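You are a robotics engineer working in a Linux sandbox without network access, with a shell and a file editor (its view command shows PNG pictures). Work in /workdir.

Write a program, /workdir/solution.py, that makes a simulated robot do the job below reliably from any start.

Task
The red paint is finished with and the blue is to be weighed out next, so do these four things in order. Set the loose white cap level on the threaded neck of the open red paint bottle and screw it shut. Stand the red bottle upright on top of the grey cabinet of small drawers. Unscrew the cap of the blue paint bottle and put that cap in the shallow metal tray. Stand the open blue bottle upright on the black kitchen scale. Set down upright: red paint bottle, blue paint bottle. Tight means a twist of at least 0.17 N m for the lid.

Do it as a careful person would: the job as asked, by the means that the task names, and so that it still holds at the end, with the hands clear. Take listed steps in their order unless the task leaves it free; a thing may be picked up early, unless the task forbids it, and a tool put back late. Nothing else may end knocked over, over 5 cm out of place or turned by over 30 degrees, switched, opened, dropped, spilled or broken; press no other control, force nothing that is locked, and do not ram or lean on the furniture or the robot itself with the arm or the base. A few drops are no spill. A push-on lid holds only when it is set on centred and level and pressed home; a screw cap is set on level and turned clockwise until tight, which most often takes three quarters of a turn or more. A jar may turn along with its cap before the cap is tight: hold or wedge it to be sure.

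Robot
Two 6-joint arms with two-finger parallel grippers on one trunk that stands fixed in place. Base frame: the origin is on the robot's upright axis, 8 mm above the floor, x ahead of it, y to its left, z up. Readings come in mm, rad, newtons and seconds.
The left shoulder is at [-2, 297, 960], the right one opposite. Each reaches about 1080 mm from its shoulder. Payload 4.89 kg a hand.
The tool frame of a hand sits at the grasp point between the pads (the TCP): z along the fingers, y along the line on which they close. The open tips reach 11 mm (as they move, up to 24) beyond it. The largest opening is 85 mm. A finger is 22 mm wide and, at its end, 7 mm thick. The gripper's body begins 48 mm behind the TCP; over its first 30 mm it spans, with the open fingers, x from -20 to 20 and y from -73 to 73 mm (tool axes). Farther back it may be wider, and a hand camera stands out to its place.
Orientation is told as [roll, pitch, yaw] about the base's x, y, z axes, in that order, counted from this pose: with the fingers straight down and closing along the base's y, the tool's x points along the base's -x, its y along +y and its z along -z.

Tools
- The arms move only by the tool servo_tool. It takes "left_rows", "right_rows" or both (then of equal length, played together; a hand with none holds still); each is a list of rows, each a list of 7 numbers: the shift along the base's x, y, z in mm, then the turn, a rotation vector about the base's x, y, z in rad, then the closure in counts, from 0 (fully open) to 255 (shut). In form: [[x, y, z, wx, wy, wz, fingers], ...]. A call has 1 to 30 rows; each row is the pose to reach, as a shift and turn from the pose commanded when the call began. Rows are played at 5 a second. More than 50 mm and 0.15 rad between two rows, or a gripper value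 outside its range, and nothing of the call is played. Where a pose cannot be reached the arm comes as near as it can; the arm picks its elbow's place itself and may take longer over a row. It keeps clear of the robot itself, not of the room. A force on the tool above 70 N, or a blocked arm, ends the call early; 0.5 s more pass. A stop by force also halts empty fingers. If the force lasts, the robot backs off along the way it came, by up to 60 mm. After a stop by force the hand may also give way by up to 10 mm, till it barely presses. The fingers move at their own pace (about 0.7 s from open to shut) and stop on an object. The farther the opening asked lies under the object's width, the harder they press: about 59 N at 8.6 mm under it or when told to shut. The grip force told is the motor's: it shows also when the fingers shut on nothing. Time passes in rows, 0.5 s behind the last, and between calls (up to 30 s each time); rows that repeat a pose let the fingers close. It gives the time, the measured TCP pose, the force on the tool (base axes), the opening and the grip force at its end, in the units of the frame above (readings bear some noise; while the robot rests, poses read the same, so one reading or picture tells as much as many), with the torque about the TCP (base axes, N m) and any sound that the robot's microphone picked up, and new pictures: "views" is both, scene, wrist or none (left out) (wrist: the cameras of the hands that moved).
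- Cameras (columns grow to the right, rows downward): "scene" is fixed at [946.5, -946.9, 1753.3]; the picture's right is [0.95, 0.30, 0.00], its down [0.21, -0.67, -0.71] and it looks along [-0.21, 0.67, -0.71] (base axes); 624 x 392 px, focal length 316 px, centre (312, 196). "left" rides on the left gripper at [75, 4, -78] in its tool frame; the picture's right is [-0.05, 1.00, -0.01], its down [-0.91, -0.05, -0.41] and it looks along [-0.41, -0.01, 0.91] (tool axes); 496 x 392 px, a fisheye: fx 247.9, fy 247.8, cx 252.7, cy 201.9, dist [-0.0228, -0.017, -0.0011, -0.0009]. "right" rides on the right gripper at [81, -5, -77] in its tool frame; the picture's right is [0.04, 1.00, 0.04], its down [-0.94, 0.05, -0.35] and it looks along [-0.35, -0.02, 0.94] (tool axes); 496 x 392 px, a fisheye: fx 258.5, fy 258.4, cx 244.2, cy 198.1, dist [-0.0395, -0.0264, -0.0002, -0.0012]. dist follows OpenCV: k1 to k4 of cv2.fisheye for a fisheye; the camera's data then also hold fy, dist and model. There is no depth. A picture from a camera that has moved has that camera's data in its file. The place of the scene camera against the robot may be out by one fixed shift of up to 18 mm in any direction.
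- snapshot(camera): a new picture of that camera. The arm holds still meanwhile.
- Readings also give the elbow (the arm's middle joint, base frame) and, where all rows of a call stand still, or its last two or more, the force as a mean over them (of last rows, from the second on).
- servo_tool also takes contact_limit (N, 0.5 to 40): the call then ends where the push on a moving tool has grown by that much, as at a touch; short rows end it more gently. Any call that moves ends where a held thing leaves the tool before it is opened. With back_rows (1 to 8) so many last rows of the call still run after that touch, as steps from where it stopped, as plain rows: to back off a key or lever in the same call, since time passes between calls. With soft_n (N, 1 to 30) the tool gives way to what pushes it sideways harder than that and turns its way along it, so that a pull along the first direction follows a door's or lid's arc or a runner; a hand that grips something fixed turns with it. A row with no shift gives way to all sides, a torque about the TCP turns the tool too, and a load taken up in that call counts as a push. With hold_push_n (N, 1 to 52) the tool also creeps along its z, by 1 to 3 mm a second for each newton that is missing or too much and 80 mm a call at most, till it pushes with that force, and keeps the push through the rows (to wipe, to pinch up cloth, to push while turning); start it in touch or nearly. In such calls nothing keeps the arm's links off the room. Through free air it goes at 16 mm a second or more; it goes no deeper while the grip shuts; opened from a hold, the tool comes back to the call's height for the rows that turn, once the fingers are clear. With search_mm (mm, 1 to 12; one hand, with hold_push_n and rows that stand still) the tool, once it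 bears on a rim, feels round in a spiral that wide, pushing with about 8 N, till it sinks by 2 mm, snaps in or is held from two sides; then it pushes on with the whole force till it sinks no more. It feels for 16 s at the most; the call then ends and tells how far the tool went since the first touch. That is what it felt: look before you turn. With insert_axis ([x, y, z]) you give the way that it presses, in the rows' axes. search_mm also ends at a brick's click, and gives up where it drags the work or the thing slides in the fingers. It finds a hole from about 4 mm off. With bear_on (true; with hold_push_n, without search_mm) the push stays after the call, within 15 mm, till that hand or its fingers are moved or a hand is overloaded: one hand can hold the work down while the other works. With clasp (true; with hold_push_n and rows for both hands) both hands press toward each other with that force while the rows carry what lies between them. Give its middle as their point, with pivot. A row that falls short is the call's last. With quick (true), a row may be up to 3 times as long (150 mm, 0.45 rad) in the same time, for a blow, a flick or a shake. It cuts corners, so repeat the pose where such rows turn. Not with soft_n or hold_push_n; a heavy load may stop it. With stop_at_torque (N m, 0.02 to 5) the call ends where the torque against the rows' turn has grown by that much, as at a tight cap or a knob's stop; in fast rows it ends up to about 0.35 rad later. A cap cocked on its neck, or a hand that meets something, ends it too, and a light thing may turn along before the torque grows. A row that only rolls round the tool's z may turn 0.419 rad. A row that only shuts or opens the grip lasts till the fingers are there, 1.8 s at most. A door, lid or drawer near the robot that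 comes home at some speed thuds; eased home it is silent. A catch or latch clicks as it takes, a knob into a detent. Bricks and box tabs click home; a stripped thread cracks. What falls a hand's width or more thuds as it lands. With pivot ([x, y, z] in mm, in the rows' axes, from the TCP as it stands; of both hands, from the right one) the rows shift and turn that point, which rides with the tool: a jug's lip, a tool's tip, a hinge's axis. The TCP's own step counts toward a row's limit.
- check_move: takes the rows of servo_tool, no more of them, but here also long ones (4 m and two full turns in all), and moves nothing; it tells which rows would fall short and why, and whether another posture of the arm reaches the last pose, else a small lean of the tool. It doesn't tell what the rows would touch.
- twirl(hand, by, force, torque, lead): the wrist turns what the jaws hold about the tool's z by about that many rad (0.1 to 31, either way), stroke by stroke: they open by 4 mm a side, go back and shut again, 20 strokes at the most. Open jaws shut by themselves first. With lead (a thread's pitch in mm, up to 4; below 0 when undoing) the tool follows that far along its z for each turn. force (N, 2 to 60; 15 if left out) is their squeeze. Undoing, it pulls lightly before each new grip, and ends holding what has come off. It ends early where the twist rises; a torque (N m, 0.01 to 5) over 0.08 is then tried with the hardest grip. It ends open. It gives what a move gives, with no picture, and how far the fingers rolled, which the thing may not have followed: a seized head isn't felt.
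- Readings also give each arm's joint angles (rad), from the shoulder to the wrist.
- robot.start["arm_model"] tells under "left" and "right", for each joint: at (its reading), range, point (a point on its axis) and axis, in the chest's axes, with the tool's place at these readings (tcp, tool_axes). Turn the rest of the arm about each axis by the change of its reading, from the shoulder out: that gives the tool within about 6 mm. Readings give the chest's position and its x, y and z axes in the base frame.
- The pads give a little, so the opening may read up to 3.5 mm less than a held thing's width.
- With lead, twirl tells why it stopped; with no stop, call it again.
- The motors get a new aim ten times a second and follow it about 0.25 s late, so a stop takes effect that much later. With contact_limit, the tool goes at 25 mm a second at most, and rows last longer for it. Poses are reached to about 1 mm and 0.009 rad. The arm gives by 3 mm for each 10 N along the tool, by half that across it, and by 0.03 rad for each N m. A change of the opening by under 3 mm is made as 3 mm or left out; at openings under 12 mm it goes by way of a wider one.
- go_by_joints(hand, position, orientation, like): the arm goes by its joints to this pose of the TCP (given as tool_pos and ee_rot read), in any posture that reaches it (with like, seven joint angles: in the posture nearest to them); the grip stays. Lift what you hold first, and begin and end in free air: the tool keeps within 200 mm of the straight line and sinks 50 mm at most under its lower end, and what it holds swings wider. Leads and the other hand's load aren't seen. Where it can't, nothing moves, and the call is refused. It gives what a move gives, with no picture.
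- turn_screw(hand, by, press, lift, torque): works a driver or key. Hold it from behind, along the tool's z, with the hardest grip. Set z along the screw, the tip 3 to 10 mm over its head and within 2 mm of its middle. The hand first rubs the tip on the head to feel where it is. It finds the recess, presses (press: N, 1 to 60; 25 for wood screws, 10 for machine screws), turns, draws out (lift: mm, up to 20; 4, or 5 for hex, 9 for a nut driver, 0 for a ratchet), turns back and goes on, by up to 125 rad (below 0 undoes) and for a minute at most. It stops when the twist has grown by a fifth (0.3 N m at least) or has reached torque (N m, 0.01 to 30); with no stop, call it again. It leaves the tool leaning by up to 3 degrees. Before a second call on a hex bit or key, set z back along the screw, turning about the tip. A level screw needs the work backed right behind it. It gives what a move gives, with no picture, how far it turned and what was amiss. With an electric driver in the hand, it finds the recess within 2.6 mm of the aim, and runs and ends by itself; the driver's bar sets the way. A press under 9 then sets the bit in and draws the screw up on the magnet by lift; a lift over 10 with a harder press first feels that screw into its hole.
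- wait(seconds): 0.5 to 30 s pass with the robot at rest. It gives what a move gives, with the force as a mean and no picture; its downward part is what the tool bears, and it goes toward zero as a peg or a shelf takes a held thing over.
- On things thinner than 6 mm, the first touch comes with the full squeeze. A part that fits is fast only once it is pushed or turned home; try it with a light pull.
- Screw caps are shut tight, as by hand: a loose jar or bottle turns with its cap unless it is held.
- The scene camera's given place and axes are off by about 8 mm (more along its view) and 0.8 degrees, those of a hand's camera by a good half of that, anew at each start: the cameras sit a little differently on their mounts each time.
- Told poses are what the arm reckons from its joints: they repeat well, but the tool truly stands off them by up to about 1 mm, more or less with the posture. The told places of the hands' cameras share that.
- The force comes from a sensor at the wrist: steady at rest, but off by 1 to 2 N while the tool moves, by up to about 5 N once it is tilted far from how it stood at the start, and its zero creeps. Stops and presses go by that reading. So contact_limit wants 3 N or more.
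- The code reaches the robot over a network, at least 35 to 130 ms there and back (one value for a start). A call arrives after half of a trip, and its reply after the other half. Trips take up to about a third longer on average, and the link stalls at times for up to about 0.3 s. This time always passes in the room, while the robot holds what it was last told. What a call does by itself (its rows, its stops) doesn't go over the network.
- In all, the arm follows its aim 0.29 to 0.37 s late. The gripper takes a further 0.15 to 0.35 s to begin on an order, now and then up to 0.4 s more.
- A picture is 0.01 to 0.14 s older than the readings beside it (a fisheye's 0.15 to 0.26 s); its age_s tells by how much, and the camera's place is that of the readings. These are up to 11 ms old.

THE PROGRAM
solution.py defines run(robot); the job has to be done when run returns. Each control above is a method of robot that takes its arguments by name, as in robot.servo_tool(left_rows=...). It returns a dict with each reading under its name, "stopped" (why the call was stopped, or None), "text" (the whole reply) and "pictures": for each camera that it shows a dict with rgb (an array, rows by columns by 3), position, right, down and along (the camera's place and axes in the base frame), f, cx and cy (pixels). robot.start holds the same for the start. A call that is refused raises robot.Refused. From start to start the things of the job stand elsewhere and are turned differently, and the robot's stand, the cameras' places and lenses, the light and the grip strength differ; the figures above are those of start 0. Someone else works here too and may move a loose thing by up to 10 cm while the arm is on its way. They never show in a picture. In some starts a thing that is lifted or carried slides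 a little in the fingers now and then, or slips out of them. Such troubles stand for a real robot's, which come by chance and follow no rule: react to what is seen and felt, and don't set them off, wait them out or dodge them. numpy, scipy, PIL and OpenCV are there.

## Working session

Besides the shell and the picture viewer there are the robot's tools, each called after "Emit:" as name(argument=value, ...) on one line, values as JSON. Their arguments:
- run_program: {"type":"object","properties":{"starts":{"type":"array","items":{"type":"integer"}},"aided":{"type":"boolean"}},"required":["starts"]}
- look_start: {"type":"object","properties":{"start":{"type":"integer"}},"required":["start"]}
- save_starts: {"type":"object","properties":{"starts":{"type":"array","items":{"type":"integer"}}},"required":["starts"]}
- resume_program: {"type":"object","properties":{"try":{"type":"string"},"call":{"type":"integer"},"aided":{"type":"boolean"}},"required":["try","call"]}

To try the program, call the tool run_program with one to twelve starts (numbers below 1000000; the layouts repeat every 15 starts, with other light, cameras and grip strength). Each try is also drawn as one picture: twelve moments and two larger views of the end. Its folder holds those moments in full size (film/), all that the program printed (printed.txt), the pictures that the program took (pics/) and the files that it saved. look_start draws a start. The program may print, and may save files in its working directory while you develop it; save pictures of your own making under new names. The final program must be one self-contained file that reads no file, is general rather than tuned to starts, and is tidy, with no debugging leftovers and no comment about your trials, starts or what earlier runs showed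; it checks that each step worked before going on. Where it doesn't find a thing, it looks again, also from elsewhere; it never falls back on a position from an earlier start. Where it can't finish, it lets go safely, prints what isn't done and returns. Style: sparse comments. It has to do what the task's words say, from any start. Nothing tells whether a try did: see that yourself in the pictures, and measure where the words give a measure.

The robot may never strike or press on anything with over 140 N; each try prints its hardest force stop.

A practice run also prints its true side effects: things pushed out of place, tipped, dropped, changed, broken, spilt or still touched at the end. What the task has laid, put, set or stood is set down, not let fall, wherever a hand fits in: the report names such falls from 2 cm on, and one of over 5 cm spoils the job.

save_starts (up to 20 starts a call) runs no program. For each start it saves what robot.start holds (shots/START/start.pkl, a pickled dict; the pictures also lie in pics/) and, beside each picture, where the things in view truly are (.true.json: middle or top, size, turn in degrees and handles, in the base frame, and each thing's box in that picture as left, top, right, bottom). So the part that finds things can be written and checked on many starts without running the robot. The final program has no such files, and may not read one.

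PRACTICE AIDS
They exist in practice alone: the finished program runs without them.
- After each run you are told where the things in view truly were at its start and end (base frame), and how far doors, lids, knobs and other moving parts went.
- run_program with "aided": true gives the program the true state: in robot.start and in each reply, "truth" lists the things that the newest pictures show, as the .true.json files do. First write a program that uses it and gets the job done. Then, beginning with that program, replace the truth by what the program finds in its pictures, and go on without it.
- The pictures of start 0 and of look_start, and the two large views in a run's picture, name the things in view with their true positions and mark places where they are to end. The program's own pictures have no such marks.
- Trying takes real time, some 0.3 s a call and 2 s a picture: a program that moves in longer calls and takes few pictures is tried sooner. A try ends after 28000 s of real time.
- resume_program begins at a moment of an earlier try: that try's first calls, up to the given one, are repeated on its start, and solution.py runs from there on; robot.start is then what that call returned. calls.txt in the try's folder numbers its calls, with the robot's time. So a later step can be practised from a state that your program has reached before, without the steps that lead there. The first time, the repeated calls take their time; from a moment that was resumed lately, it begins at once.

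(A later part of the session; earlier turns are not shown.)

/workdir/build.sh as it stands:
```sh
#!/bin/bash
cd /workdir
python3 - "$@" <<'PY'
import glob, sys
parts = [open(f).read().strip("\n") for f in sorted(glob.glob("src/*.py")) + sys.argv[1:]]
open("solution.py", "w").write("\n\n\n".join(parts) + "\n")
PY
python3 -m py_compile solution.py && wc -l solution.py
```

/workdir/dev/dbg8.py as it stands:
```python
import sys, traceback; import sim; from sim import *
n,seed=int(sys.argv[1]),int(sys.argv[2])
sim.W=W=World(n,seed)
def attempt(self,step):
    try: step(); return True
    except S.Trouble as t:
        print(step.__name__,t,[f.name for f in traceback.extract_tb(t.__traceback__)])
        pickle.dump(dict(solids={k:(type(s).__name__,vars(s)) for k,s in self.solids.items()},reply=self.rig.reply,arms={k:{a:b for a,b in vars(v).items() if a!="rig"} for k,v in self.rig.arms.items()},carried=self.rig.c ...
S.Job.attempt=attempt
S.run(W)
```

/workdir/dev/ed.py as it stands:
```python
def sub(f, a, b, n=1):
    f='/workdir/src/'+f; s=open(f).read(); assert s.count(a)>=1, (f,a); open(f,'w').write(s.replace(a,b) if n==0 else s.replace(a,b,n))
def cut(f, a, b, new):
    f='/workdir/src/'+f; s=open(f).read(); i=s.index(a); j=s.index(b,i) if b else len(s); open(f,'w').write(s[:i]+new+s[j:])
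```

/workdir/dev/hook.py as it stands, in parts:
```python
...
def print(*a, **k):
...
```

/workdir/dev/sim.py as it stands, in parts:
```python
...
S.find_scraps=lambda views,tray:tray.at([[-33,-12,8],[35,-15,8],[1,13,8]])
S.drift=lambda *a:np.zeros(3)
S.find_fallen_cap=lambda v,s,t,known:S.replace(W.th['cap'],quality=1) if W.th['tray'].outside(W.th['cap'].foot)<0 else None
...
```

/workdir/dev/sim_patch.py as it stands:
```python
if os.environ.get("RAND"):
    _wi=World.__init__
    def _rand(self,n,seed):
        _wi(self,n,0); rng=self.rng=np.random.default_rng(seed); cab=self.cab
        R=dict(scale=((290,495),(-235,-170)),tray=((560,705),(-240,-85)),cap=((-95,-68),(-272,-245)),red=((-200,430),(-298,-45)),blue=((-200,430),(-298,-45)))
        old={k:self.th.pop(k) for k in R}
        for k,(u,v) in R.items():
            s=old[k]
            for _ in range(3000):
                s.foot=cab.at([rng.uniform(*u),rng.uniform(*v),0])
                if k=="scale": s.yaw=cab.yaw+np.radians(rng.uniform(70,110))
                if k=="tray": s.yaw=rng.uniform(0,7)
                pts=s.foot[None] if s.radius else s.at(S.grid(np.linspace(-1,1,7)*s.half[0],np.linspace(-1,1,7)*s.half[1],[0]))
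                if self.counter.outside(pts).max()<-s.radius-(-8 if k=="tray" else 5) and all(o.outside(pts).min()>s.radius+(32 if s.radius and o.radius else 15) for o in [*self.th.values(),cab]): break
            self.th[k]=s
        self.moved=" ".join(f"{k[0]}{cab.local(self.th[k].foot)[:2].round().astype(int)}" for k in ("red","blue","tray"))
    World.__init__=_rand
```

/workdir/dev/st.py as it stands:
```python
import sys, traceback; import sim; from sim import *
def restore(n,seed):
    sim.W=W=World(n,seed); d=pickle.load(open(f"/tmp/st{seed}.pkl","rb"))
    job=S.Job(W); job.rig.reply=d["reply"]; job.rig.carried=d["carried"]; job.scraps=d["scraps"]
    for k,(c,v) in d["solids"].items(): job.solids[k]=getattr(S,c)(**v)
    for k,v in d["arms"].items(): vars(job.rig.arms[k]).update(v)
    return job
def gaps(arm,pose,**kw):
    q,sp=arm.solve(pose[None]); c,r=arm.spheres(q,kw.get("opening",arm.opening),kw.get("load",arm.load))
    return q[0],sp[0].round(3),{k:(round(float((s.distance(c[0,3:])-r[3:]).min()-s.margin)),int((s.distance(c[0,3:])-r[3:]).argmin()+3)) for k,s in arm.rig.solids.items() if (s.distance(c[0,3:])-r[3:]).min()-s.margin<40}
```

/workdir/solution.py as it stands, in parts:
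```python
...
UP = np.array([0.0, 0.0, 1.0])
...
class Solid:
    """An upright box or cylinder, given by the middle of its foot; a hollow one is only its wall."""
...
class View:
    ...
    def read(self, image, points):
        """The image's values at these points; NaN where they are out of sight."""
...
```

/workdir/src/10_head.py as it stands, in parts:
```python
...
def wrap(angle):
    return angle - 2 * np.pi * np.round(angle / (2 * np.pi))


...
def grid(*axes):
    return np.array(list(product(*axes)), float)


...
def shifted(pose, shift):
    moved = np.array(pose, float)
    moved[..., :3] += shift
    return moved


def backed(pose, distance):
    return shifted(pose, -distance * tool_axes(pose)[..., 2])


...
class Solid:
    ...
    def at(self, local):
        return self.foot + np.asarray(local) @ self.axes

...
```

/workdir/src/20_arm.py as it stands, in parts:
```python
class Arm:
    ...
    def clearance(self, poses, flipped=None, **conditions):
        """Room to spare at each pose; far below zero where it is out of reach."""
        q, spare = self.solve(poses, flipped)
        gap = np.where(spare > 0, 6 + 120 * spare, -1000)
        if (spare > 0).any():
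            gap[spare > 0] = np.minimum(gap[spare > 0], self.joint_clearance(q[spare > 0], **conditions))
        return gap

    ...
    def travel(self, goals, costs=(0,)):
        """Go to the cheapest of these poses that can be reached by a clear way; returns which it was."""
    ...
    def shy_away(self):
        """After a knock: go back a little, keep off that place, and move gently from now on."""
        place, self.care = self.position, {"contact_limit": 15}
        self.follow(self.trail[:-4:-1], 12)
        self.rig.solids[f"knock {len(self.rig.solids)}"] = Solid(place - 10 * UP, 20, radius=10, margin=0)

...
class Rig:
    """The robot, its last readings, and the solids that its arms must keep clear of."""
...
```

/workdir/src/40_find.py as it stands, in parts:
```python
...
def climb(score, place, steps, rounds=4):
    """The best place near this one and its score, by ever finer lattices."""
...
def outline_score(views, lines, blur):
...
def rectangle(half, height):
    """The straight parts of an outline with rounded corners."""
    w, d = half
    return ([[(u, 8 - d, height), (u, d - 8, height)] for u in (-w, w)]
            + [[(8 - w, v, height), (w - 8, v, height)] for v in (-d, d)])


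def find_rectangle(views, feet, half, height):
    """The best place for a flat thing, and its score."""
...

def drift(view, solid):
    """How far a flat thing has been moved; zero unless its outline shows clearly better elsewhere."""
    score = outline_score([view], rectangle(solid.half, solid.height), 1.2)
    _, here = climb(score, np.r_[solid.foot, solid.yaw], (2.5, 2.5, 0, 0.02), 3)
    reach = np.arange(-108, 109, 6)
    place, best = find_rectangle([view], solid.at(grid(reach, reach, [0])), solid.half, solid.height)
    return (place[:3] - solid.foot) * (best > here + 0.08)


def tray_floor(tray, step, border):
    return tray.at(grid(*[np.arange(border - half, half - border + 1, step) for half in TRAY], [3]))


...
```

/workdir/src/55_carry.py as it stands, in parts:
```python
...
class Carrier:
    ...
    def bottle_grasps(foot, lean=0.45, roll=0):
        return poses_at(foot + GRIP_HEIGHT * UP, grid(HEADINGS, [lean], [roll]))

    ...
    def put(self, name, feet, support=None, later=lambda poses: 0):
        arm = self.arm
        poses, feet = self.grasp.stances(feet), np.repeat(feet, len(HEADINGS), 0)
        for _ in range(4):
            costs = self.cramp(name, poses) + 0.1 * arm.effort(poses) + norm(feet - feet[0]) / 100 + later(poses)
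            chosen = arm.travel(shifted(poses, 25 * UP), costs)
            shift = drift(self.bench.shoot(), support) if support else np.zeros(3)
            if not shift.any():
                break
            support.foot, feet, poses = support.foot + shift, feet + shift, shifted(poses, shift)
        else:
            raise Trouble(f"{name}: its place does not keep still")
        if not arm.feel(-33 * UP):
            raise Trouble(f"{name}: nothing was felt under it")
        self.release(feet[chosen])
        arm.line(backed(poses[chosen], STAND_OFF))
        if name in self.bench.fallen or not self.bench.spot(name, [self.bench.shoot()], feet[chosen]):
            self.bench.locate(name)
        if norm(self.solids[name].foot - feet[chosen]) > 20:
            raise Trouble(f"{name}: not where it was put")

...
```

Emit:
run_program(starts=[68,69,70,71,72,73], aided=true)

```text
start 68: the program ran to its end; ended at 586 s after 199 calls; force stops 0; side effects: none; picture: runs/031_start68/film.png
truly, at the start (base frame, mm): red paint bottle middle [580.0, -272.0, 842.0], turned -49.0 degrees; small parts cabinet top top [718.0, 25.0, 1093.0], turned -51.0 degrees; blue paint bottle middle [652.0, -138.0, 842.0], turned -11.0 degrees; scrap tray middle [1006.0, -557.0, 804.0], turned 12.0 degrees; kitchen scale pan top [770.0, -393.0, 811.0], turned 54.0 degrees; top left small parts cabinet drawer middle [623.0, 135.0, 1041.0], slid to 0.0 (shut 0.0, open 125.0); model brick middle [655.0, 24.0, 1028.0], turned 137.0 degrees; top second small parts cabinet drawer middle [684.0, 60.0, 1041.0], slid to 0.0 (shut 0.0, open 125.0); second left small parts cabinet drawer middle [623.0, 135.0, 968.0], slid to -0.0 (shut 0.0, open 125.0);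 model brick middle [692.0, 43.0, 1028.0], turned 155.0 degrees; second second small parts cabinet drawer middle [684.0, 60.0, 968.0], slid to 0.0 (shut 0.0, open 125.0); top third small parts cabinet drawer middle [745.0, -16.0, 1041.0], slid to 0.0 (shut 0.0, open 125.0)
truly, at the end (base frame, mm): red paint bottle middle [712.0, 18.0, 1142.0], turned -24.0 degrees; small parts cabinet top top [718.0, 25.0, 1093.0], turned -51.0 degrees; blue paint bottle middle [770.0, -392.0, 860.0], turned -42.0 degrees; scrap tray middle [1003.0, -556.0, 804.0], turned 10.0 degrees; kitchen scale pan top [770.0, -393.0, 811.0], turned 54.0 degrees; kitchen scale middle [785.0, -403.0, 802.0], turned 54.0 degrees; kitchen scale tare button middle [887.0, -409.0, 812.0], slid to -0.0 (shut 0.0, open 2.0); top left small parts cabinet drawer middle [623.0, 135.0, 1041.0], slid to 0.0 (shut 0.0, open 125.0); lid middle [961.0, -249.0, 887.0], turned 6.0 degrees; top right small parts cabinet drawer middle [806.0, -91.0, 1041.0], slid to 0.0 (shut 0.0, open 125.0); lid middle [1055.0, -364.0, 887.0], turned -102.0 degrees; lid middle [1024.0, -292.0, 887.0], turned -1.0 degrees; foam offcut middle [969.0, -550.0, 803.0], turned 7.0 degrees; second left small parts cabinet drawer middle [623.0, 135.0, 968.0], slid to -0.0 (shut 0.0, open 125.0); second right small parts cabinet drawer middle [806.0, -91.0, 968.0], slid to 0.0 (shut 0.0, open 125.0); lid middle [1016.0, -546.0, 805.0], turned 60.0 degrees
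truly, parts that move: top left small parts cabinet drawer slides from 0 (shut) to 125 (open) mm: 0 at the start, 0 to 0 on the way, 0 at the end; top second small parts cabinet drawer slides from 0 (shut) to 125 (open) mm: 0 at the start, 0 to 0 on the way, 0 at the end; second left small parts cabinet drawer slides from 0 (shut) to 125 (open) mm: -0 at the start, -0 to -0 on the way, -0 at the end; second second small parts cabinet drawer slides from 0 (shut) to 125 (open) mm: 0 at the start, 0 to 0 on the way, 0 at the end; top third small parts cabinet drawer slides from 0 (shut) to 125 (open) mm: 0 at the start, 0 to 0 on the way, 0 at the end; third left small parts cabinet drawer slides from 0 (shut) to 125 (open) mm: 0 at the start, 0 to 0 on the way, 0 at the end; bottom left small parts cabinet drawer slides from 0 (shut) to 125 (open) mm: 0 at the start, 0 to 0 on the way, 0 at the end; third second small parts cabinet drawer slides from 0 (shut) to 125 (open) mm: 0 at the start, 0 to 0 on the way, 0 at the end
SHOVED: red make_room 56
cap_red: the red bottle has moved
SHOVED: cap pick 32
SHOVED: red pick 93
SHOVED: blue pick 46
SHOVED: blue hold 25
uncap_blue: the blue bottle has moved
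SHOVED: tray lay_in_tray 62
Done.

start 69: the program ran to its end; ended at 599 s after 199 calls; force stops 0; side effects: none; picture: runs/031_start69/film.png
truly, at the start (base frame, mm): red paint bottle middle [832.0, -234.0, 855.0], turned -127.0 degrees; small parts cabinet top top [796.0, 48.0, 1106.0], turned -48.0 degrees; blue paint bottle middle [668.0, -102.0, 855.0], turned -57.0 degrees; scrap tray middle [1133.0, -535.0, 817.0], turned -58.0 degrees; kitchen scale pan top [911.0, -401.0, 824.0], turned 53.0 degrees; top left small parts cabinet drawer middle [695.0, 153.0, 1054.0], slid to 0.0 (shut 0.0, open 125.0)
truly, at the end (base frame, mm): red paint bottle middle [791.0, 41.0, 1155.0], turned -86.0 degrees; small parts cabinet top top [796.0, 48.0, 1106.0], turned -48.0 degrees; blue paint bottle middle [910.0, -402.0, 873.0], turned -57.0 degrees; scrap tray middle [1131.0, -533.0, 817.0], turned -58.0 degrees; kitchen scale pan top [911.0, -401.0, 824.0], turned 53.0 degrees; kitchen scale middle [925.0, -412.0, 815.0], turned 53.0 degrees; top right small parts cabinet drawer middle [889.0, -64.0, 1054.0], slid to 0.0 (shut 0.0, open 125.0); kitchen scale tare button middle [1027.0, -419.0, 825.0], slid to -0.0 (shut 0.0, open 2.0); lid middle [1077.0, -239.0, 900.0], turned -79.0 degrees; second right small parts cabinet drawer middle [889.0, -64.0, 981.0], slid to 0.0 (shut 0.0, open 125.0); lid middle [1122.0, -285.0, 900.0], turned -67.0 degrees; top left small parts cabinet drawer middle [695.0, 153.0, 1054.0], slid to 0.0 (shut 0.0, open 125.0); violet paint bottle middle [1077.0, -239.0, 855.0], turned -79.0 degrees; top third small parts cabinet drawer middle [825.0, 9.0, 1054.0], slid to 0.0 (shut 0.0, open 125.0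); third right small parts cabinet drawer middle [889.0, -64.0, 908.0], slid to 0.0 (shut 0.0, open 125.0)
truly, parts that move: top left small parts cabinet drawer slides from 0 (shut) to 125 (open) mm: 0 at the start, 0 to 0 on the way, 0 at the end; second left small parts cabinet drawer slides from 0 (shut) to 125 (open) mm: -0 at the start, -0 to -0 on the way, -0 at the end; top second small parts cabinet drawer slides from 0 (shut) to 125 (open) mm: 0 at the start, 0 to 0 on the way, 0 at the end; top third small parts cabinet drawer slides from 0 (shut) to 125 (open) mm: 0 at the start, 0 to 0 on the way, 0 at the end; second second small parts cabinet drawer slides from 0 (shut) to 125 (open) mm: 0 at the start, 0 to 0 on the way, 0 at the end; second third small parts cabinet drawer slides from 0 (shut) to 125 (open) mm: 0 at the start, 0 to 0 on the way, 0 at the end; top right small parts cabinet drawer slides from 0 (shut) to 125 (open) mm: 0 at the start, 0 to 0 on the way, 0 at the end; third second small parts cabinet drawer slides from 0 (shut) to 125 (open) mm: 0 at the start, 0 to 0 on the way, 0 at the end
SHOVED: red pick 63
SHOVED: red hold 93
cap_red: the left hand has no clear way
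SHOVED: cap pick 48
SHOVED: blue make_room 79
uncap_blue: the blue bottle has moved
Done.

start 70: the program ran to its end; ended at 675 s after 214 calls; force stops 0; side effects: none; picture: runs/031_start70/film.png
truly, at the start (base frame, mm): red paint bottle middle [482.0, -224.0, 845.0], turned -78.0 degrees; small parts cabinet top top [656.0, -392.0, 1096.0], turned -86.0 degrees; blue paint bottle middle [445.0, -395.0, 845.0], turned -94.0 degrees; scrap tray middle [599.0, -964.0, 807.0], turned -161.0 degrees; kitchen scale pan top [495.0, -683.0, 814.0], turned 3.0 degrees; top left small parts cabinet drawer middle [639.0, -247.0, 1043.0], slid to 0.0 (shut 0.0, open 125.0)
truly, at the end (base frame, mm): red paint bottle middle [648.0, -395.0, 1145.0], turned -94.0 degrees; small parts cabinet top top [656.0, -392.0, 1096.0], turned -86.0 degrees; blue paint bottle middle [494.0, -684.0, 863.0], turned -122.0 degrees; scrap tray middle [600.0, -964.0, 807.0], turned -161.0 degrees; kitchen scale pan top [495.0, -683.0, 814.0], turned 3.0 degrees; top right small parts cabinet drawer middle [662.0, -537.0, 1043.0], slid to 0.0 (shut 0.0, open 125.0); lid middle [703.0, -730.0, 889.0], turned -73.0 degrees; second right small parts cabinet drawer middle [662.0, -537.0, 970.0], slid to 0.0 (shut 0.0, open 125.0); kitchen scale tare button middle [555.0, -784.0, 815.0], slid to -0.0 (shut 0.0, open 2.0); lid middle [717.0, -807.0, 889.0], turned -79.0 degrees; kitchen scale middle [496.0, -701.0, 805.0], turned 3.0 degrees; lid middle [703.0, -664.0, 889.0], turned -5.0 degrees; sand paint bottle middle [703.0, -730.0, 845.0], turned -73.0 degrees; top third small parts cabinet drawer middle [655.0, -440.0, 1043.0], slid to 0.0 (shut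 0.0, open 125.0); third right small parts cabinet drawer middle [662.0, -537.0, 897.0], slid to 0.0 (shut 0.0, open 125.0); model brick middle [611.0, -453.0, 957.0], turned 81.0 degrees
truly, parts that move: top left small parts cabinet drawer slides from 0 (shut) to 125 (open) mm: 0 at the start, 0 to 0 on the way, 0 at the end; top second small parts cabinet drawer slides from 0 (shut) to 125 (open) mm: 0 at the start, 0 to 0 on the way, 0 at the end; top third small parts cabinet drawer slides from 0 (shut) to 125 (open) mm: 0 at the start, 0 to 0 on the way, 0 at the end; second second small parts cabinet drawer slides from 0 (shut) to 125 (open) mm: 0 at the start, 0 to 0 on the way, 0 at the end; second left small parts cabinet drawer slides from 0 (shut) to 125 (open) mm: -0 at the start, -0 to -0 on the way, -0 at the end; second third small parts cabinet drawer slides from 0 (shut) to 125 (open) mm: 0 at the start, 0 to 0 on the way, 0 at the end; top right small parts cabinet drawer slides from 0 (shut) to 125 (open) mm: 0 at the start, 0 to 0 on the way, 0 at the end; third second small parts cabinet drawer slides from 0 (shut) to 125 (open) mm: 0 at the start, 0 to 0 on the way, 0 at the end
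SHOVED: red pick 70
SHOVED: red hold 55
cap_red: the red bottle has moved
SHOVED: blue pick 76
SHOVED: blue hold 46
uncap_blue: the blue bottle has moved
Done.

start 71: the program ran to its end; ended at 511 s after 172 calls; force stops 0; side effects: none; picture: runs/031_start71/film.png
truly, at the start (base frame, mm): red paint bottle middle [724.0, -126.0, 848.0], turned -21.0 degrees; small parts cabinet top top [737.0, 109.0, 1099.0], turned -49.0 degrees; blue paint bottle middle [734.0, -201.0, 848.0], turned -150.0 degrees; scrap tray middle [1074.0, -409.0, 810.0], turned 34.0 degrees; kitchen scale pan top [844.0, -346.0, 817.0], turned 29.0 degrees; top left small parts cabinet drawer middle [638.0, 215.0, 1047.0], slid to 0.0 (shut 0.0, open 125.0); top second small parts cabinet drawer middle [702.0, 142.0, 1047.0], slid to 0.0 (shut 0.0, open 125.0)
truly, at the end (base frame, mm): red paint bottle middle [731.0, 102.0, 1148.0], turned -5.0 degrees; small parts cabinet top top [737.0, 109.0, 1099.0], turned -49.0 degrees; blue paint bottle middle [844.0, -347.0, 866.0], turned -166.0 degrees; scrap tray middle [1071.0, -411.0, 810.0], turned 34.0 degrees; kitchen scale pan top [844.0, -346.0, 817.0], turned 29.0 degrees; top left small parts cabinet drawer middle [638.0, 215.0, 1047.0], slid to 0.0 (shut 0.0, open 125.0); kitchen scale middle [853.0, -362.0, 808.0], turned 29.0 degrees; kitchen scale tare button middle [943.0, -410.0, 818.0], slid to -0.0 (shut 0.0, open 2.0); second left small parts cabinet drawer middle [638.0, 215.0, 974.0], slid to -0.0 (shut 0.0, open 125.0); third left small parts cabinet drawer middle [638.0, 215.0, 901.0], slid to 0.0 (shut 0.0, open 125.0); lid middle [1035.0, -184.0, 892.0], turned -48.0 degrees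; foam offcut middle [1038.0, -420.0, 808.0], turned 31.0 degrees; lid middle [1092.0, -253.0, 892.0], turned -27.0 degrees; top right small parts cabinet drawer middle [829.0, -4.0, 1047.0], slid to 0.0 (shut 0.0, open 125.0); lid middle [1079.0, -395.0, 811.0], turned 175.0 degrees; foam offcut middle [1078.0, -424.0, 808.0], turned 81.0 degrees
truly, parts that move: top left small parts cabinet drawer slides from 0 (shut) to 125 (open) mm: 0 at the start, 0 to 0 on the way, 0 at the end; top second small parts cabinet drawer slides from 0 (shut) to 125 (open) mm: 0 at the start, 0 to 0 on the way, 0 at the end; second left small parts cabinet drawer slides from 0 (shut) to 125 (open) mm: -0 at the start, -0 to -0 on the way, -0 at the end; second second small parts cabinet drawer slides from 0 (shut) to 125 (open) mm: 0 at the start, 0 to 0 on the way, 0 at the end; third left small parts cabinet drawer slides from 0 (shut) to 125 (open) mm: 0 at the start, 0 to 0 on the way, 0 at the end; top third small parts cabinet drawer slides from 0 (shut) to 125 (open) mm: 0 at the start, 0 to 0 on the way, 0 at the end; second third small parts cabinet drawer slides from 0 (shut) to 125 (open) mm: 0 at the start, 0 to 0 on the way, 0 at the end; top right small parts cabinet drawer slides from 0 (shut) to 125 (open) mm: 0 at the start, 0 to 0 on the way, 0 at the end
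SHOVED: red pick 17
SHOVED: blue hold 27
uncap_blue: the left hand has no clear way
SHOVED: blue pick 61
Done.

start 72: the program ran to its end; ended at 525 s after 164 calls; force stops 0; side effects: none; picture: runs/031_start72/film.png
truly, at the start (base frame, mm): red paint bottle middle [750.0, -211.0, 854.0], turned -36.0 degrees; small parts cabinet top top [750.0, 74.0, 1105.0], turned -48.0 degrees; blue paint bottle middle [710.0, -59.0, 854.0], turned 178.0 degrees; scrap tray middle [1047.0, -431.0, 816.0], turned -146.0 degrees; kitchen scale pan top [845.0, -357.0, 823.0], turned 51.0 degrees; top left small parts cabinet drawer middle [648.0, 178.0, 1053.0], slid to 0.0 (shut 0.0, open 125.0); model brick middle [687.0, 69.0, 1039.0], turned 140.0 degrees; top second small parts cabinet drawer middle [714.0, 106.0, 1053.0], slid to 0.0 (shut 0.0, open 125.0); model brick middle [708.0, 100.0, 1039.0], turned 165.0 degrees; second left small parts cabinet drawer middle [648.0, 178.0, 980.0], slid to -0.0 (shut 0.0, open 125.0); model brick middle [728.0, 132.0, 1039.0], turned -170.0 degrees
truly, at the end (base frame, mm): red paint bottle middle [745.0, 68.0, 1154.0], turned -15.0 degrees; small parts cabinet top top [750.0, 74.0, 1105.0], turned -48.0 degrees; blue paint bottle middle [845.0, -355.0, 872.0], turned 147.0 degrees; scrap tray middle [1047.0, -431.0, 816.0], turned -146.0 degrees; kitchen scale pan top [845.0, -357.0, 823.0], turned 51.0 degrees; kitchen scale middle [859.0, -368.0, 814.0], turned 51.0 degrees; top left small parts cabinet drawer middle [648.0, 178.0, 1053.0], slid to 0.0 (shut 0.0, open 125.0); kitchen scale tare button middle [960.0, -379.0, 824.0], slid to -0.0 (shut 0.0, open 2.0); top right small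 parts cabinet drawer middle [844.0, -37.0, 1053.0], slid to 0.0 (shut 0.0, open 125.0); second left small parts cabinet drawer middle [648.0, 178.0, 980.0], slid to -0.0 (shut 0.0, open 125.0); lid middle [1026.0, -190.0, 898.0], turned -67.0 degrees; foam offcut middle [1024.0, -457.0, 814.0], turned -49.0 degrees; lid middle [1034.0, -437.0, 817.0], turned 101.0 degrees; second right small parts cabinet drawer middle [844.0, -37.0, 980.0], slid to 0.0 (shut 0.0, open 125.0); foam offcut middle [1040.0, -417.0, 814.0], turned -99.0 degrees; lid middle [1083.0, -240.0, 898.0], turned -34.0 degrees
truly, parts that move: top left small parts cabinet drawer slides from 0 (shut) to 125 (open) mm: 0 at the start, 0 to 0 on the way, 0 at the end; top second small parts cabinet drawer slides from 0 (shut) to 125 (open) mm: 0 at the start, 0 to 0 on the way, 0 at the end; second left small parts cabinet drawer slides from 0 (shut) to 125 (open) mm: -0 at the start, -0 to -0 on the way, -0 at the end; second second small parts cabinet drawer slides from 0 (shut) to 125 (open) mm: 0 at the start, 0 to 0 on the way, 0 at the end; third left small parts cabinet drawer slides from 0 (shut) to 125 (open) mm: 0 at the start, 0 to 0 on the way, 0 at the end; bottom left small parts cabinet drawer slides from 0 (shut) to 125 (open) mm: 0 at the start, 0 to 0 on the way, 0 at the end; third second small parts cabinet drawer slides from 0 (shut) to 125 (open) mm: 0 at the start, 0 to 0 on the way, 0 at the end; top third small parts cabinet drawer slides from 0 (shut) to 125 (open) mm: 0 at the start, 0 to 0 on the way, 0 at the end
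SHOVED: cap pick 87
SHOVED: blue make_room 47
SHOVED: blue pick 88
Done.

start 73: the program ran to its end; ended at 803 s after 266 calls; force stops 0; side effects: none; picture: runs/031_start73/film.png
truly, at the start (base frame, mm): red paint bottle middle [530.0, -540.0, 856.0], turned 115.0 degrees; small parts cabinet top top [649.0, -458.0, 1107.0], turned -90.0 degrees; blue paint bottle middle [464.0, -374.0, 856.0], turned -51.0 degrees; scrap tray middle [508.0, -1086.0, 818.0], turned -96.0 degrees; kitchen scale pan top [429.0, -733.0, 825.0], turned -14.0 degrees; top left small parts cabinet drawer middle [643.0, -312.0, 1055.0], slid to 0.0 (shut 0.0, open 125.0); model brick middle [599.0, -419.0, 1042.0], turned 98.0 degrees; top second small parts cabinet drawer middle [644.0, -409.0, 1055.0], slid to 0.0 (shut 0.0, open 125.0)
truly, at the end (base frame, mm): red paint bottle middle [641.0, -460.0, 1156.0], turned 84.0 degrees; small parts cabinet top top [649.0, -458.0, 1107.0], turned -90.0 degrees; blue paint bottle middle [428.0, -732.0, 874.0], turned -97.0 degrees; scrap tray middle [507.0, -1087.0, 818.0], turned -96.0 degrees; kitchen scale pan top [429.0, -733.0, 825.0], turned -14.0 degrees; top right small parts cabinet drawer middle [645.0, -603.0, 1055.0], slid to 0.0 (shut 0.0, open 125.0); kitchen scale tare button middle [457.0, -847.0, 826.0], slid to -0.0 (shut 0.0, open 2.0); kitchen scale middle [424.0, -750.0, 816.0], turned -14.0 degrees; second right small parts cabinet drawer middle [645.0, -603.0, 982.0], slid to 0.0 (shut 0.0, open 125.0); lid middle [678.0, -807.0, 900.0], turned -33.0 degrees; lid middle [670.0, -726.0, 900.0], turned -33.0 degrees; lid middle [692.0, -872.0, 900.0], turned -91.0 degrees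; top third small parts cabinet drawer middle [644.0, -506.0, 1055.0], slid to 0.0 (shut 0.0, open 125.0); model brick middle [600.0, -516.0, 969.0], turned 77.0 degrees; third right small parts cabinet drawer middle [645.0, -603.0, 909.0], slid to 0.0 (shut 0.0, open 125.0); sand paint bottle middle [678.0, -807.0, 856.0], turned -33.0 degrees
truly, parts that move: top left small parts cabinet drawer slides from 0 (shut) to 125 (open) mm: 0 at the start, 0 to 0 on the way, 0 at the end; top second small parts cabinet drawer slides from 0 (shut) to 125 (open) mm: 0 at the start, 0 to 0 on the way, 0 at the end; top third small parts cabinet drawer slides from 0 (shut) to 125 (open) mm: 0 at the start, 0 to 0 on the way, 0 at the end; second second small parts cabinet drawer slides from 0 (shut) to 125 (open) mm: 0 at the start, 0 to 0 on the way, 0 at the end; second left small parts cabinet drawer slides from 0 (shut) to 125 (open) mm: -0 at the start, -0 to -0 on the way, -0 at the end; second third small parts cabinet drawer slides from 0 (shut) to 125 (open) mm: 0 at the start, 0 to 0 on the way, 0 at the end; top right small parts cabinet drawer slides from 0 (shut) to 125 (open) mm: 0 at the start, 0 to 0 on the way, 0 at the end; third second small parts cabinet drawer slides from 0 (shut) to 125 (open) mm: 0 at the start, 0 to 0 on the way, 0 at the end
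SHOVED: red pick 16
SHOVED: red hold 93
cap_red: the red bottle has moved
SHOVED: cap pick 85
SHOVED: blue make_room 40
uncap_blue: the blue bottle has moved
SHOVED: blue pick 52
SHOVED: blue hold 80
uncap_blue: the blue bottle has moved
SHOVED: scale move_bottle 100
weigh_blue: blue: its place does not keep still
Done.
```

```bash
cd /workdir && python3 - <<'E'
import sys; sys.path.insert(0,'dev')
from ed import *
cut('40_find.py','def drift(','def tray_floor(','''def track(view, solid):
    """Follow a flat thing whose outline now shows clearly better elsewhere; returns how far it has been moved."""
    score = outline_score([view], rectangle(solid.half, solid.height), 1.2)
    _, here = climb(score, np.r_[solid.foot, solid.yaw], (2.5, 2.5, 0, 0.02), 3)
    reach, foot = np.arange(-108, 109, 6), solid.foot
    place, best = find_rectangle([view], solid.at(grid(reach, reach, [0])), solid.half, solid.height)
    if best > here + 0.08:
        solid.foot, solid.yaw = place[:3], solid.yaw + wrap(2 * (place[3] - solid.yaw)) / 2
    return solid.foot - foot


''')
sub('55_carry.py','drift(','track(')
sub('55_carry.py','support.foot, feet, poses = support.foot + shift, feet + shift, shifted(poses, shift)','feet, poses = feet + shift, shifted(poses, shift)')
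sub('60_job.py','drift(','track(')
E
sed -i 's/S.drift=/S.track=/' dev/sim.py
cat > dev/e6.py <<'E'
def run(robot):
    rig = Rig(robot)
    arm = rig.arms["right"]
    arm.travel(np.array([756, 82, 1200, 0, 0, 0.0]))
    arm.care = {"contact_limit": 15}
    for _ in range(2):
        try:
            arm.travel(np.array([756, 82, 1080, 0, 0, 0.0]))
        except Trouble as t:
            print(str(t)[:90], arm.position, arm.pose, rig.reply["time"], list(rig.solids))
    arm.travel(np.array([400, -100, 1250, 1, 0.3, 0.0]))
    print(arm.position, rig.reply["time"])
E
./build.sh dev/e6.py
```

```text
1719 solution.py
```

Emit:
run_program(starts=[0], aided=true)

```text
start 0: the program crashed; ended at 0 s after 0 calls; force stops 0; side effects: none; picture: runs/032_start0/film.png
truly, at the start (base frame, mm): red paint bottle middle [566.0, 84.0, 841.0], turned -4.0 degrees; small parts cabinet top top [756.0, 82.0, 1092.0], turned -45.0 degrees; blue paint bottle middle [616.0, -92.0, 841.0], turned -23.0 degrees; scrap tray middle [1093.0, -483.0, 803.0], turned -165.0 degrees; kitchen scale pan top [883.0, -303.0, 810.0], turned 38.0 degrees; top left small parts cabinet drawer middle [650.0, 181.0, 1040.0], slid to 0.0 (shut 0.0, open 125.0); top second small parts cabinet drawer middle [718.0, 113.0, 1040.0], slid to 0.0 (shut 0.0, open 125.0)
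truly, at the end (base frame, mm): red paint bottle middle [566.0, 84.0, 841.0], turned -4.0 degrees; small parts cabinet top top [756.0, 82.0, 1092.0], turned -45.0 degrees; blue paint bottle middle [616.0, -92.0, 841.0], turned -23.0 degrees; scrap tray middle [1093.0, -483.0, 803.0], turned -165.0 degrees; kitchen scale pan top [883.0, -303.0, 810.0], turned 38.0 degrees; top left small parts cabinet drawer middle [650.0, 181.0, 1040.0], slid to 0.0 (shut 0.0, open 125.0); top second small parts cabinet drawer middle [718.0, 113.0, 1040.0], slid to 0.0 (shut 0.0, open 125.0)
truly, parts that move: top left small parts cabinet drawer slides from 0 (shut) to 125 (open) mm: 0 at the start, 0 to 0 on the way, 0 at the end; top second small parts cabinet drawer slides from 0 (shut) to 125 (open) mm: 0 at the start, 0 to 0 on the way, 0 at the end
Traceback (most recent call last):
  File "solution.py", line 1711, in run
    arm.travel(np.array([756, 82, 1200, 0, 0, 0.0]))
    ~~~~~~~~~~^^^^^^^^^^^^^^^^^^^^^^^^^^^^^^^^^^^^^^
  File "solution.py", line 373, in travel
    raise Trouble(f"the {self.name} hand has no clear way")
<run_path>.Trouble: the right hand has no clear way
```

```bash
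cd /workdir && sed -i 's/756, 82, 1200/720, -200, 900/; s/756, 82, 1080/720, -200, 780/' dev/e6.py && ./build.sh dev/e6.py
```

```text
1719 solution.py
```

Emit:
run_program(starts=[0], aided=true)

```text
start 0: the program ran to its end; ended at 40 s after 6 calls; force stops 0; side effects: none; picture: runs/033_start0/film.png
truly, at the start (base frame, mm): red paint bottle middle [566.0, 84.0, 841.0], turned -4.0 degrees; small parts cabinet top top [756.0, 82.0, 1092.0], turned -45.0 degrees; blue paint bottle middle [616.0, -92.0, 841.0], turned -23.0 degrees; scrap tray middle [1093.0, -483.0, 803.0], turned -165.0 degrees; kitchen scale pan top [883.0, -303.0, 810.0], turned 38.0 degrees; top left small parts cabinet drawer middle [650.0, 181.0, 1040.0], slid to 0.0 (shut 0.0, open 125.0); top second small parts cabinet drawer middle [718.0, 113.0, 1040.0], slid to 0.0 (shut 0.0, open 125.0)
truly, at the end (base frame, mm): red paint bottle middle [566.0, 84.0, 841.0], turned -4.0 degrees; small parts cabinet top top [756.0, 82.0, 1092.0], turned -45.0 degrees; blue paint bottle middle [616.0, -92.0, 841.0], turned -23.0 degrees; scrap tray middle [1093.0, -483.0, 803.0], turned -165.0 degrees; kitchen scale pan top [883.0, -303.0, 810.0], turned 38.0 degrees; top left small parts cabinet drawer middle [650.0, 181.0, 1040.0], slid to 0.0 (shut 0.0, open 125.0); lid middle [616.0, -92.0, 886.0], turned -23.0 degrees; top second small parts cabinet drawer middle [718.0, 113.0, 1040.0], slid to 0.0 (shut 0.0, open 125.0)
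truly, parts that move: top left small parts cabinet drawer slides from 0 (shut) to 125 (open) mm: 0 at the start, 0 to 0 on the way, 0 at the end; top second small parts cabinet drawer slides from 0 (shut) to 125 (open) mm: 0 at the start, 0 to 0 on the way, 0 at the end; third right small parts cabinet drawer slides from 0 (shut) to 125 (open) mm: 0 at the start, 0 to 0 on the way, 0 at the end; second right small parts cabinet drawer slides from 0 (shut) to 125 (open) mm: 0 at the start, 0 to 0 on the way, 0 at the end; bottom right small parts cabinet drawer slides from 0 (shut) to 125 (open) mm: 0 at the start, 0 to 0 on the way, 0 at the end; third third small parts cabinet drawer slides from 0 (shut) to 125 (open) mm: 0 at the start, 0 to 0 on the way, 0 at the end; second third small parts cabinet drawer slides from 0 (shut) to 125 (open) mm: 0 at the start, 0 to 0 on the way, 0 at the end; top right small parts cabinet drawer slides from 0 (shut) to 125 (open) mm: 0 at the start, 0 to 0 on the way, 0 at the end
the right hand was stopped: stopped in row 6 (right hand): the force on the tool changed b [ 720.2 -199.7  876.9] [ 720.  -200.   877.5    0.     0.     0. ] 12.4 ['shelf', 'mast', 'knock 2']
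the right hand was stopped: stopped in row 5 (right hand): the force on the tool changed b [ 720.  -200.6  870. ] [ 720. -200.  870.    0.    0.    0.] 19.0 ['shelf', 'mast', 'knock 2', 'knock 3']
[ 399.8 -100.6 1249.9] 40.0
```

```bash
cd /workdir && python3 - <<'E'
import sys; sys.path.insert(0,'dev')
from ed import *
sub('20_arm.py','Solid(place - 10 * UP, 20, radius=10, margin=0)','Solid(place - 15 * UP, 30, radius=45, margin=0)')
E
./build.sh; python3 - <<'E'
import ast,re,collections
src=open('/workdir/solution.py').read(); t=ast.parse(src)
used=collections.Counter()
for n in ast.walk(t):
    if isinstance(n,ast.Name) and isinstance(n.ctx,ast.Load): used[n.id]+=1
    if isinstance(n,ast.Attribute) and isinstance(n.ctx,ast.Load): used[n.attr]+=1
for n in ast.walk(t):
    if isinstance(n,(ast.FunctionDef,ast.ClassDef)) and not used[n.name]: print("def",n.name)
    if isinstance(n,ast.Name) and isinstance(n.ctx,ast.Store) and not used[n.id]: print("var",n.id,n.lineno) if n.id!="_" else 0
    if isinstance(n,ast.Attribute) and isinstance(n.ctx,ast.Store) and not used[n.attr]: print("attr",n.attr)
    if isinstance(n,ast.alias) and not used[n.asname or n.name]: print("import",n.name)
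    if isinstance(n,ast.FunctionDef):
        loads={m.id for m in ast.walk(n) if isinstance(m,ast.Name) and isinstance(m.ctx,ast.Load)}
        for a in n.args.args:
            if a.arg not in loads: print("arg",n.name,a.arg)
        for m in ast.walk(n):
            if isinstance(m,ast.Name) and isinstance(m.ctx,ast.Store) and m.id not in loads and m.id!="_": print("local",n.name,m.id)
print(max(map(len,src.split("\n"))), sum(len(l)>130 for l in src.split("\n")))
E
cd dev; export OMP_NUM_THREADS=1; rm /tmp/rand.txt; RAND=1 python3 sim.py all 12,13,14,15,16,17,18,19,20,21 > /tmp/rand.txt 2>&1; cut -c1-200 /tmp/rand.txt
```

```text
1705 solution.py
def run
def __init__
def __init__
def __init__
def __init__
def __init__
def __init__
138 9
Still running in the background as job /tmp/bash_jobs.1000/5c4ce3a32b58 (pid 5390).
```

```bash
cut -c1-260 /tmp/rand.txt
```

```text
0 seed 16 r[ 238 -259] b[236 -55] t[ 687 -108] rows 912 carry 64 out -60 cpu 13 uncap_blue: the right hand has no clear way | Not done: putting the blue bottle's cap in the tray; standing the blue bottle on the scale
4 seed 4021 r[235 -62] b[  87 -178] t[ 667 -149] rows 585 carry 0 out 0 cpu 14 cap_red: the right hand has no clear way | Not done: screwing the cap on the red bottle; standing the red bottle on the cabinet; putting the blue bottle'
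138 of 140 clean
```

```bash
cd /workdir/dev; export OMP_NUM_THREADS=1 RAND=1; python3 dbg8.py 0 16 & python3 dbg8.py 4 4021; wait; cat > dbg9.py <<'E'
from st import *
for n,seed,name in ((0,16,"blue"),(4,4021,"red")):
    job=restore(n,seed); a=job.worker; f=job.solids.pop(name).foot; cab=job.solids["cabinet"]
    for lean in (0,0.25,0.45,0.65,0.85,1.05,1.25):
        for roll in (0,np.pi,np.pi/2,-np.pi/2):
            P=job.carrier.bottle_grasps(f,lean,roll)
            rooms=np.array([a.clearance(S.backed(S.shifted(P,r),b),leeway=l,opening=54,load=S.NO_LOAD) for r,b,l in ((6*UP,0,7),(25*UP,0,7),(0,55,0),(0,110,0))])
            i=rooms.min(0).argmax()
            if rooms[:,i].min()>-12: print(n,lean,round(roll,1),round(np.degrees(S.wrap(P[i,3]-cab.yaw))),rooms[:,i].round(),{k:v for k,v in gaps(a,P[i],opening=54,load=S.NO_LOAD)[2].items() if v[0]<10})
E
python3 dbg9.py
```

```text
cap_red the right hand has no clear way ['attempt', 'cap_red', 'make_room', 'move_bottle', 'pick', 'travel']
Not done: screwing the cap on the red bottle; standing the red bottle on the cabinet; putting the blue bottle's cap in the tray; standing the blue bottle on the scale
uncap_blue the right hand has no clear way ['attempt', 'uncap_blue', 'make_room', 'move_bottle', 'pick', 'travel']
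Not done: putting the blue bottle's cap in the tray; standing the blue bottle on the scale
0 0.25 0 150 [-4. -4.  1. 13.] {'cabinet': (-11, 44)}
0 0.25 1.6 120 [-9. -9. -9. -2.] {'cabinet': (-16, 44)}
0 0.25 -1.6 120 [-8. -8. -9. -2.] {'cabinet': (-15, 28)}
0 0.45 0 150 [-1. -1. 13. 36.] {'cabinet': (-8, 19)}
0 0.45 1.6 120 [-0. -0.  5. 16.] {'cabinet': (-7, 39)}
0 0.45 -1.6 105 [3. 3. 3. 9.] {'cabinet': (-4, 28)}
0 0.65 0 150 [-3. -3. 20. 35.] {'cabinet': (-10, 19)}
0 0.65 3.1 150 [-7. -7. 14. 35.] {'cabinet': (-14, 46)}
0 0.65 1.6 105 [ 8.  8.  9. 20.] {'cabinet': (1, 39)}
0 0.65 -1.6 105 [ 8.  8.  9. 20.] {'cabinet': (1, 28)}
0 0.85 0 150 [-4. -4. 26. 23.] {'cabinet': (-11, 19)}
0 0.85 3.1 150 [-4. -4. 26. 23.] {'cabinet': (-11, 34)}
0 0.85 1.6 105 [11. 11. 14. 30.] {'cabinet': (4, 30)}
0 0.85 -1.6 105 [11. 11. 14. 30.] {'cabinet': (4, 23)}
0 1.05 0 135 [-9. -9. 14. 32.] {'cabinet': (-16, 19), 'scale': (-13, 46)}
0 1.05 3.1 135 [-9. -9. 21. 32.] {'cabinet': (-16, 34)}
0 1.05 1.6 105 [12. 12. 17. 41.] {'cabinet': (5, 30)}
0 1.05 -1.6 105 [12. 12. 17. 41.] {'cabinet': (5, 23)}
0 1.25 3.1 135 [-9. -9. 11. 15.] {'cabinet': (-16, 34)}
0 1.25 1.6 105 [13. 13. 17. 23.] {'cabinet': (6, 30), 'counter': (8, 16)}
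0 1.25 -1.6 105 [13. 13. 17. 23.] {'cabinet': (6, 23), 'counter': (8, 16)}
4 0.25 0 140 [-5. -5.  0. 11.] {'cabinet': (-12, 20)}
4 0.25 1.6 110 [-11. -11.  -6.  -2.] {'cabinet': (-18, 44)}
4 0.25 -1.6 110 [-4. -4. -6. -2.] {'cabinet': (-11, 28)}
4 0.45 0 155 [-0. -0. 16. 40.] {'cabinet': (-7, 19)}
4 0.45 3.1 125 [-12. -12.  -5.   9.] {'cabinet': (-19, 46)}
4 0.45 1.6 110 [ 1.  1.  3. 11.] {'cabinet': (-6, 39)}
4 0.45 -1.6 110 [ 1.  1.  3. 11.] {'cabinet': (-6, 28)}
4 0.65 0 155 [-2. -2. 24. 56.] {'cabinet': (-9, 19)}
4 0.65 3.1 155 [-5. -5. 18. 48.] {'cabinet': (-12, 46)}
4 0.65 1.6 110 [ 7.  7. 11. 23.] {'cabinet': (0, 30)}
4 0.65 -1.6 110 [ 7.  7. 11. 23.] {'cabinet': (0, 23)}
4 0.85 0 155 [-3. -3. 31. 39.] {'cabinet': (-10, 19)}
4 0.85 3.1 155 [-3. -3. 31. 39.] {'cabinet': (-10, 34)}
4 0.85 1.6 95 [ 8.  8. 10. 26.] {'cabinet': (1, 39)}
4 0.85 -1.6 95 [ 8.  8. 10. 26.] {'cabinet': (1, 28)}
4 1.05 0 140 [-9. -9. 13. 37.] {'cabinet': (-16, 19), 'scale': (-13, 46)}
4 1.05 3.1 140 [-9. -9. 27. 37.] {'cabinet': (-16, 34)}
4 1.05 1.6 95 [11. 11. 12. 39.] {'cabinet': (4, 39)}
4 1.05 -1.6 95 [11. 11. 12. 39.] {'cabinet': (4, 28)}
4 1.25 0 110 [-12. -12.  -6.   4.] {'cabinet': (-19, 20), 'counter': (-11, 46), 'scale': (-6, 46)}
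4 1.25 3.1 140 [-9. -9. 19. 24.] {'cabinet': (-16, 34)}
4 1.25 1.6 110 [10. 10. 12. 12.] {'cabinet': (3, 30)}
4 1.25 -1.6 110 [10. 10. 12. 12.] {'cabinet': (3, 23)}
```

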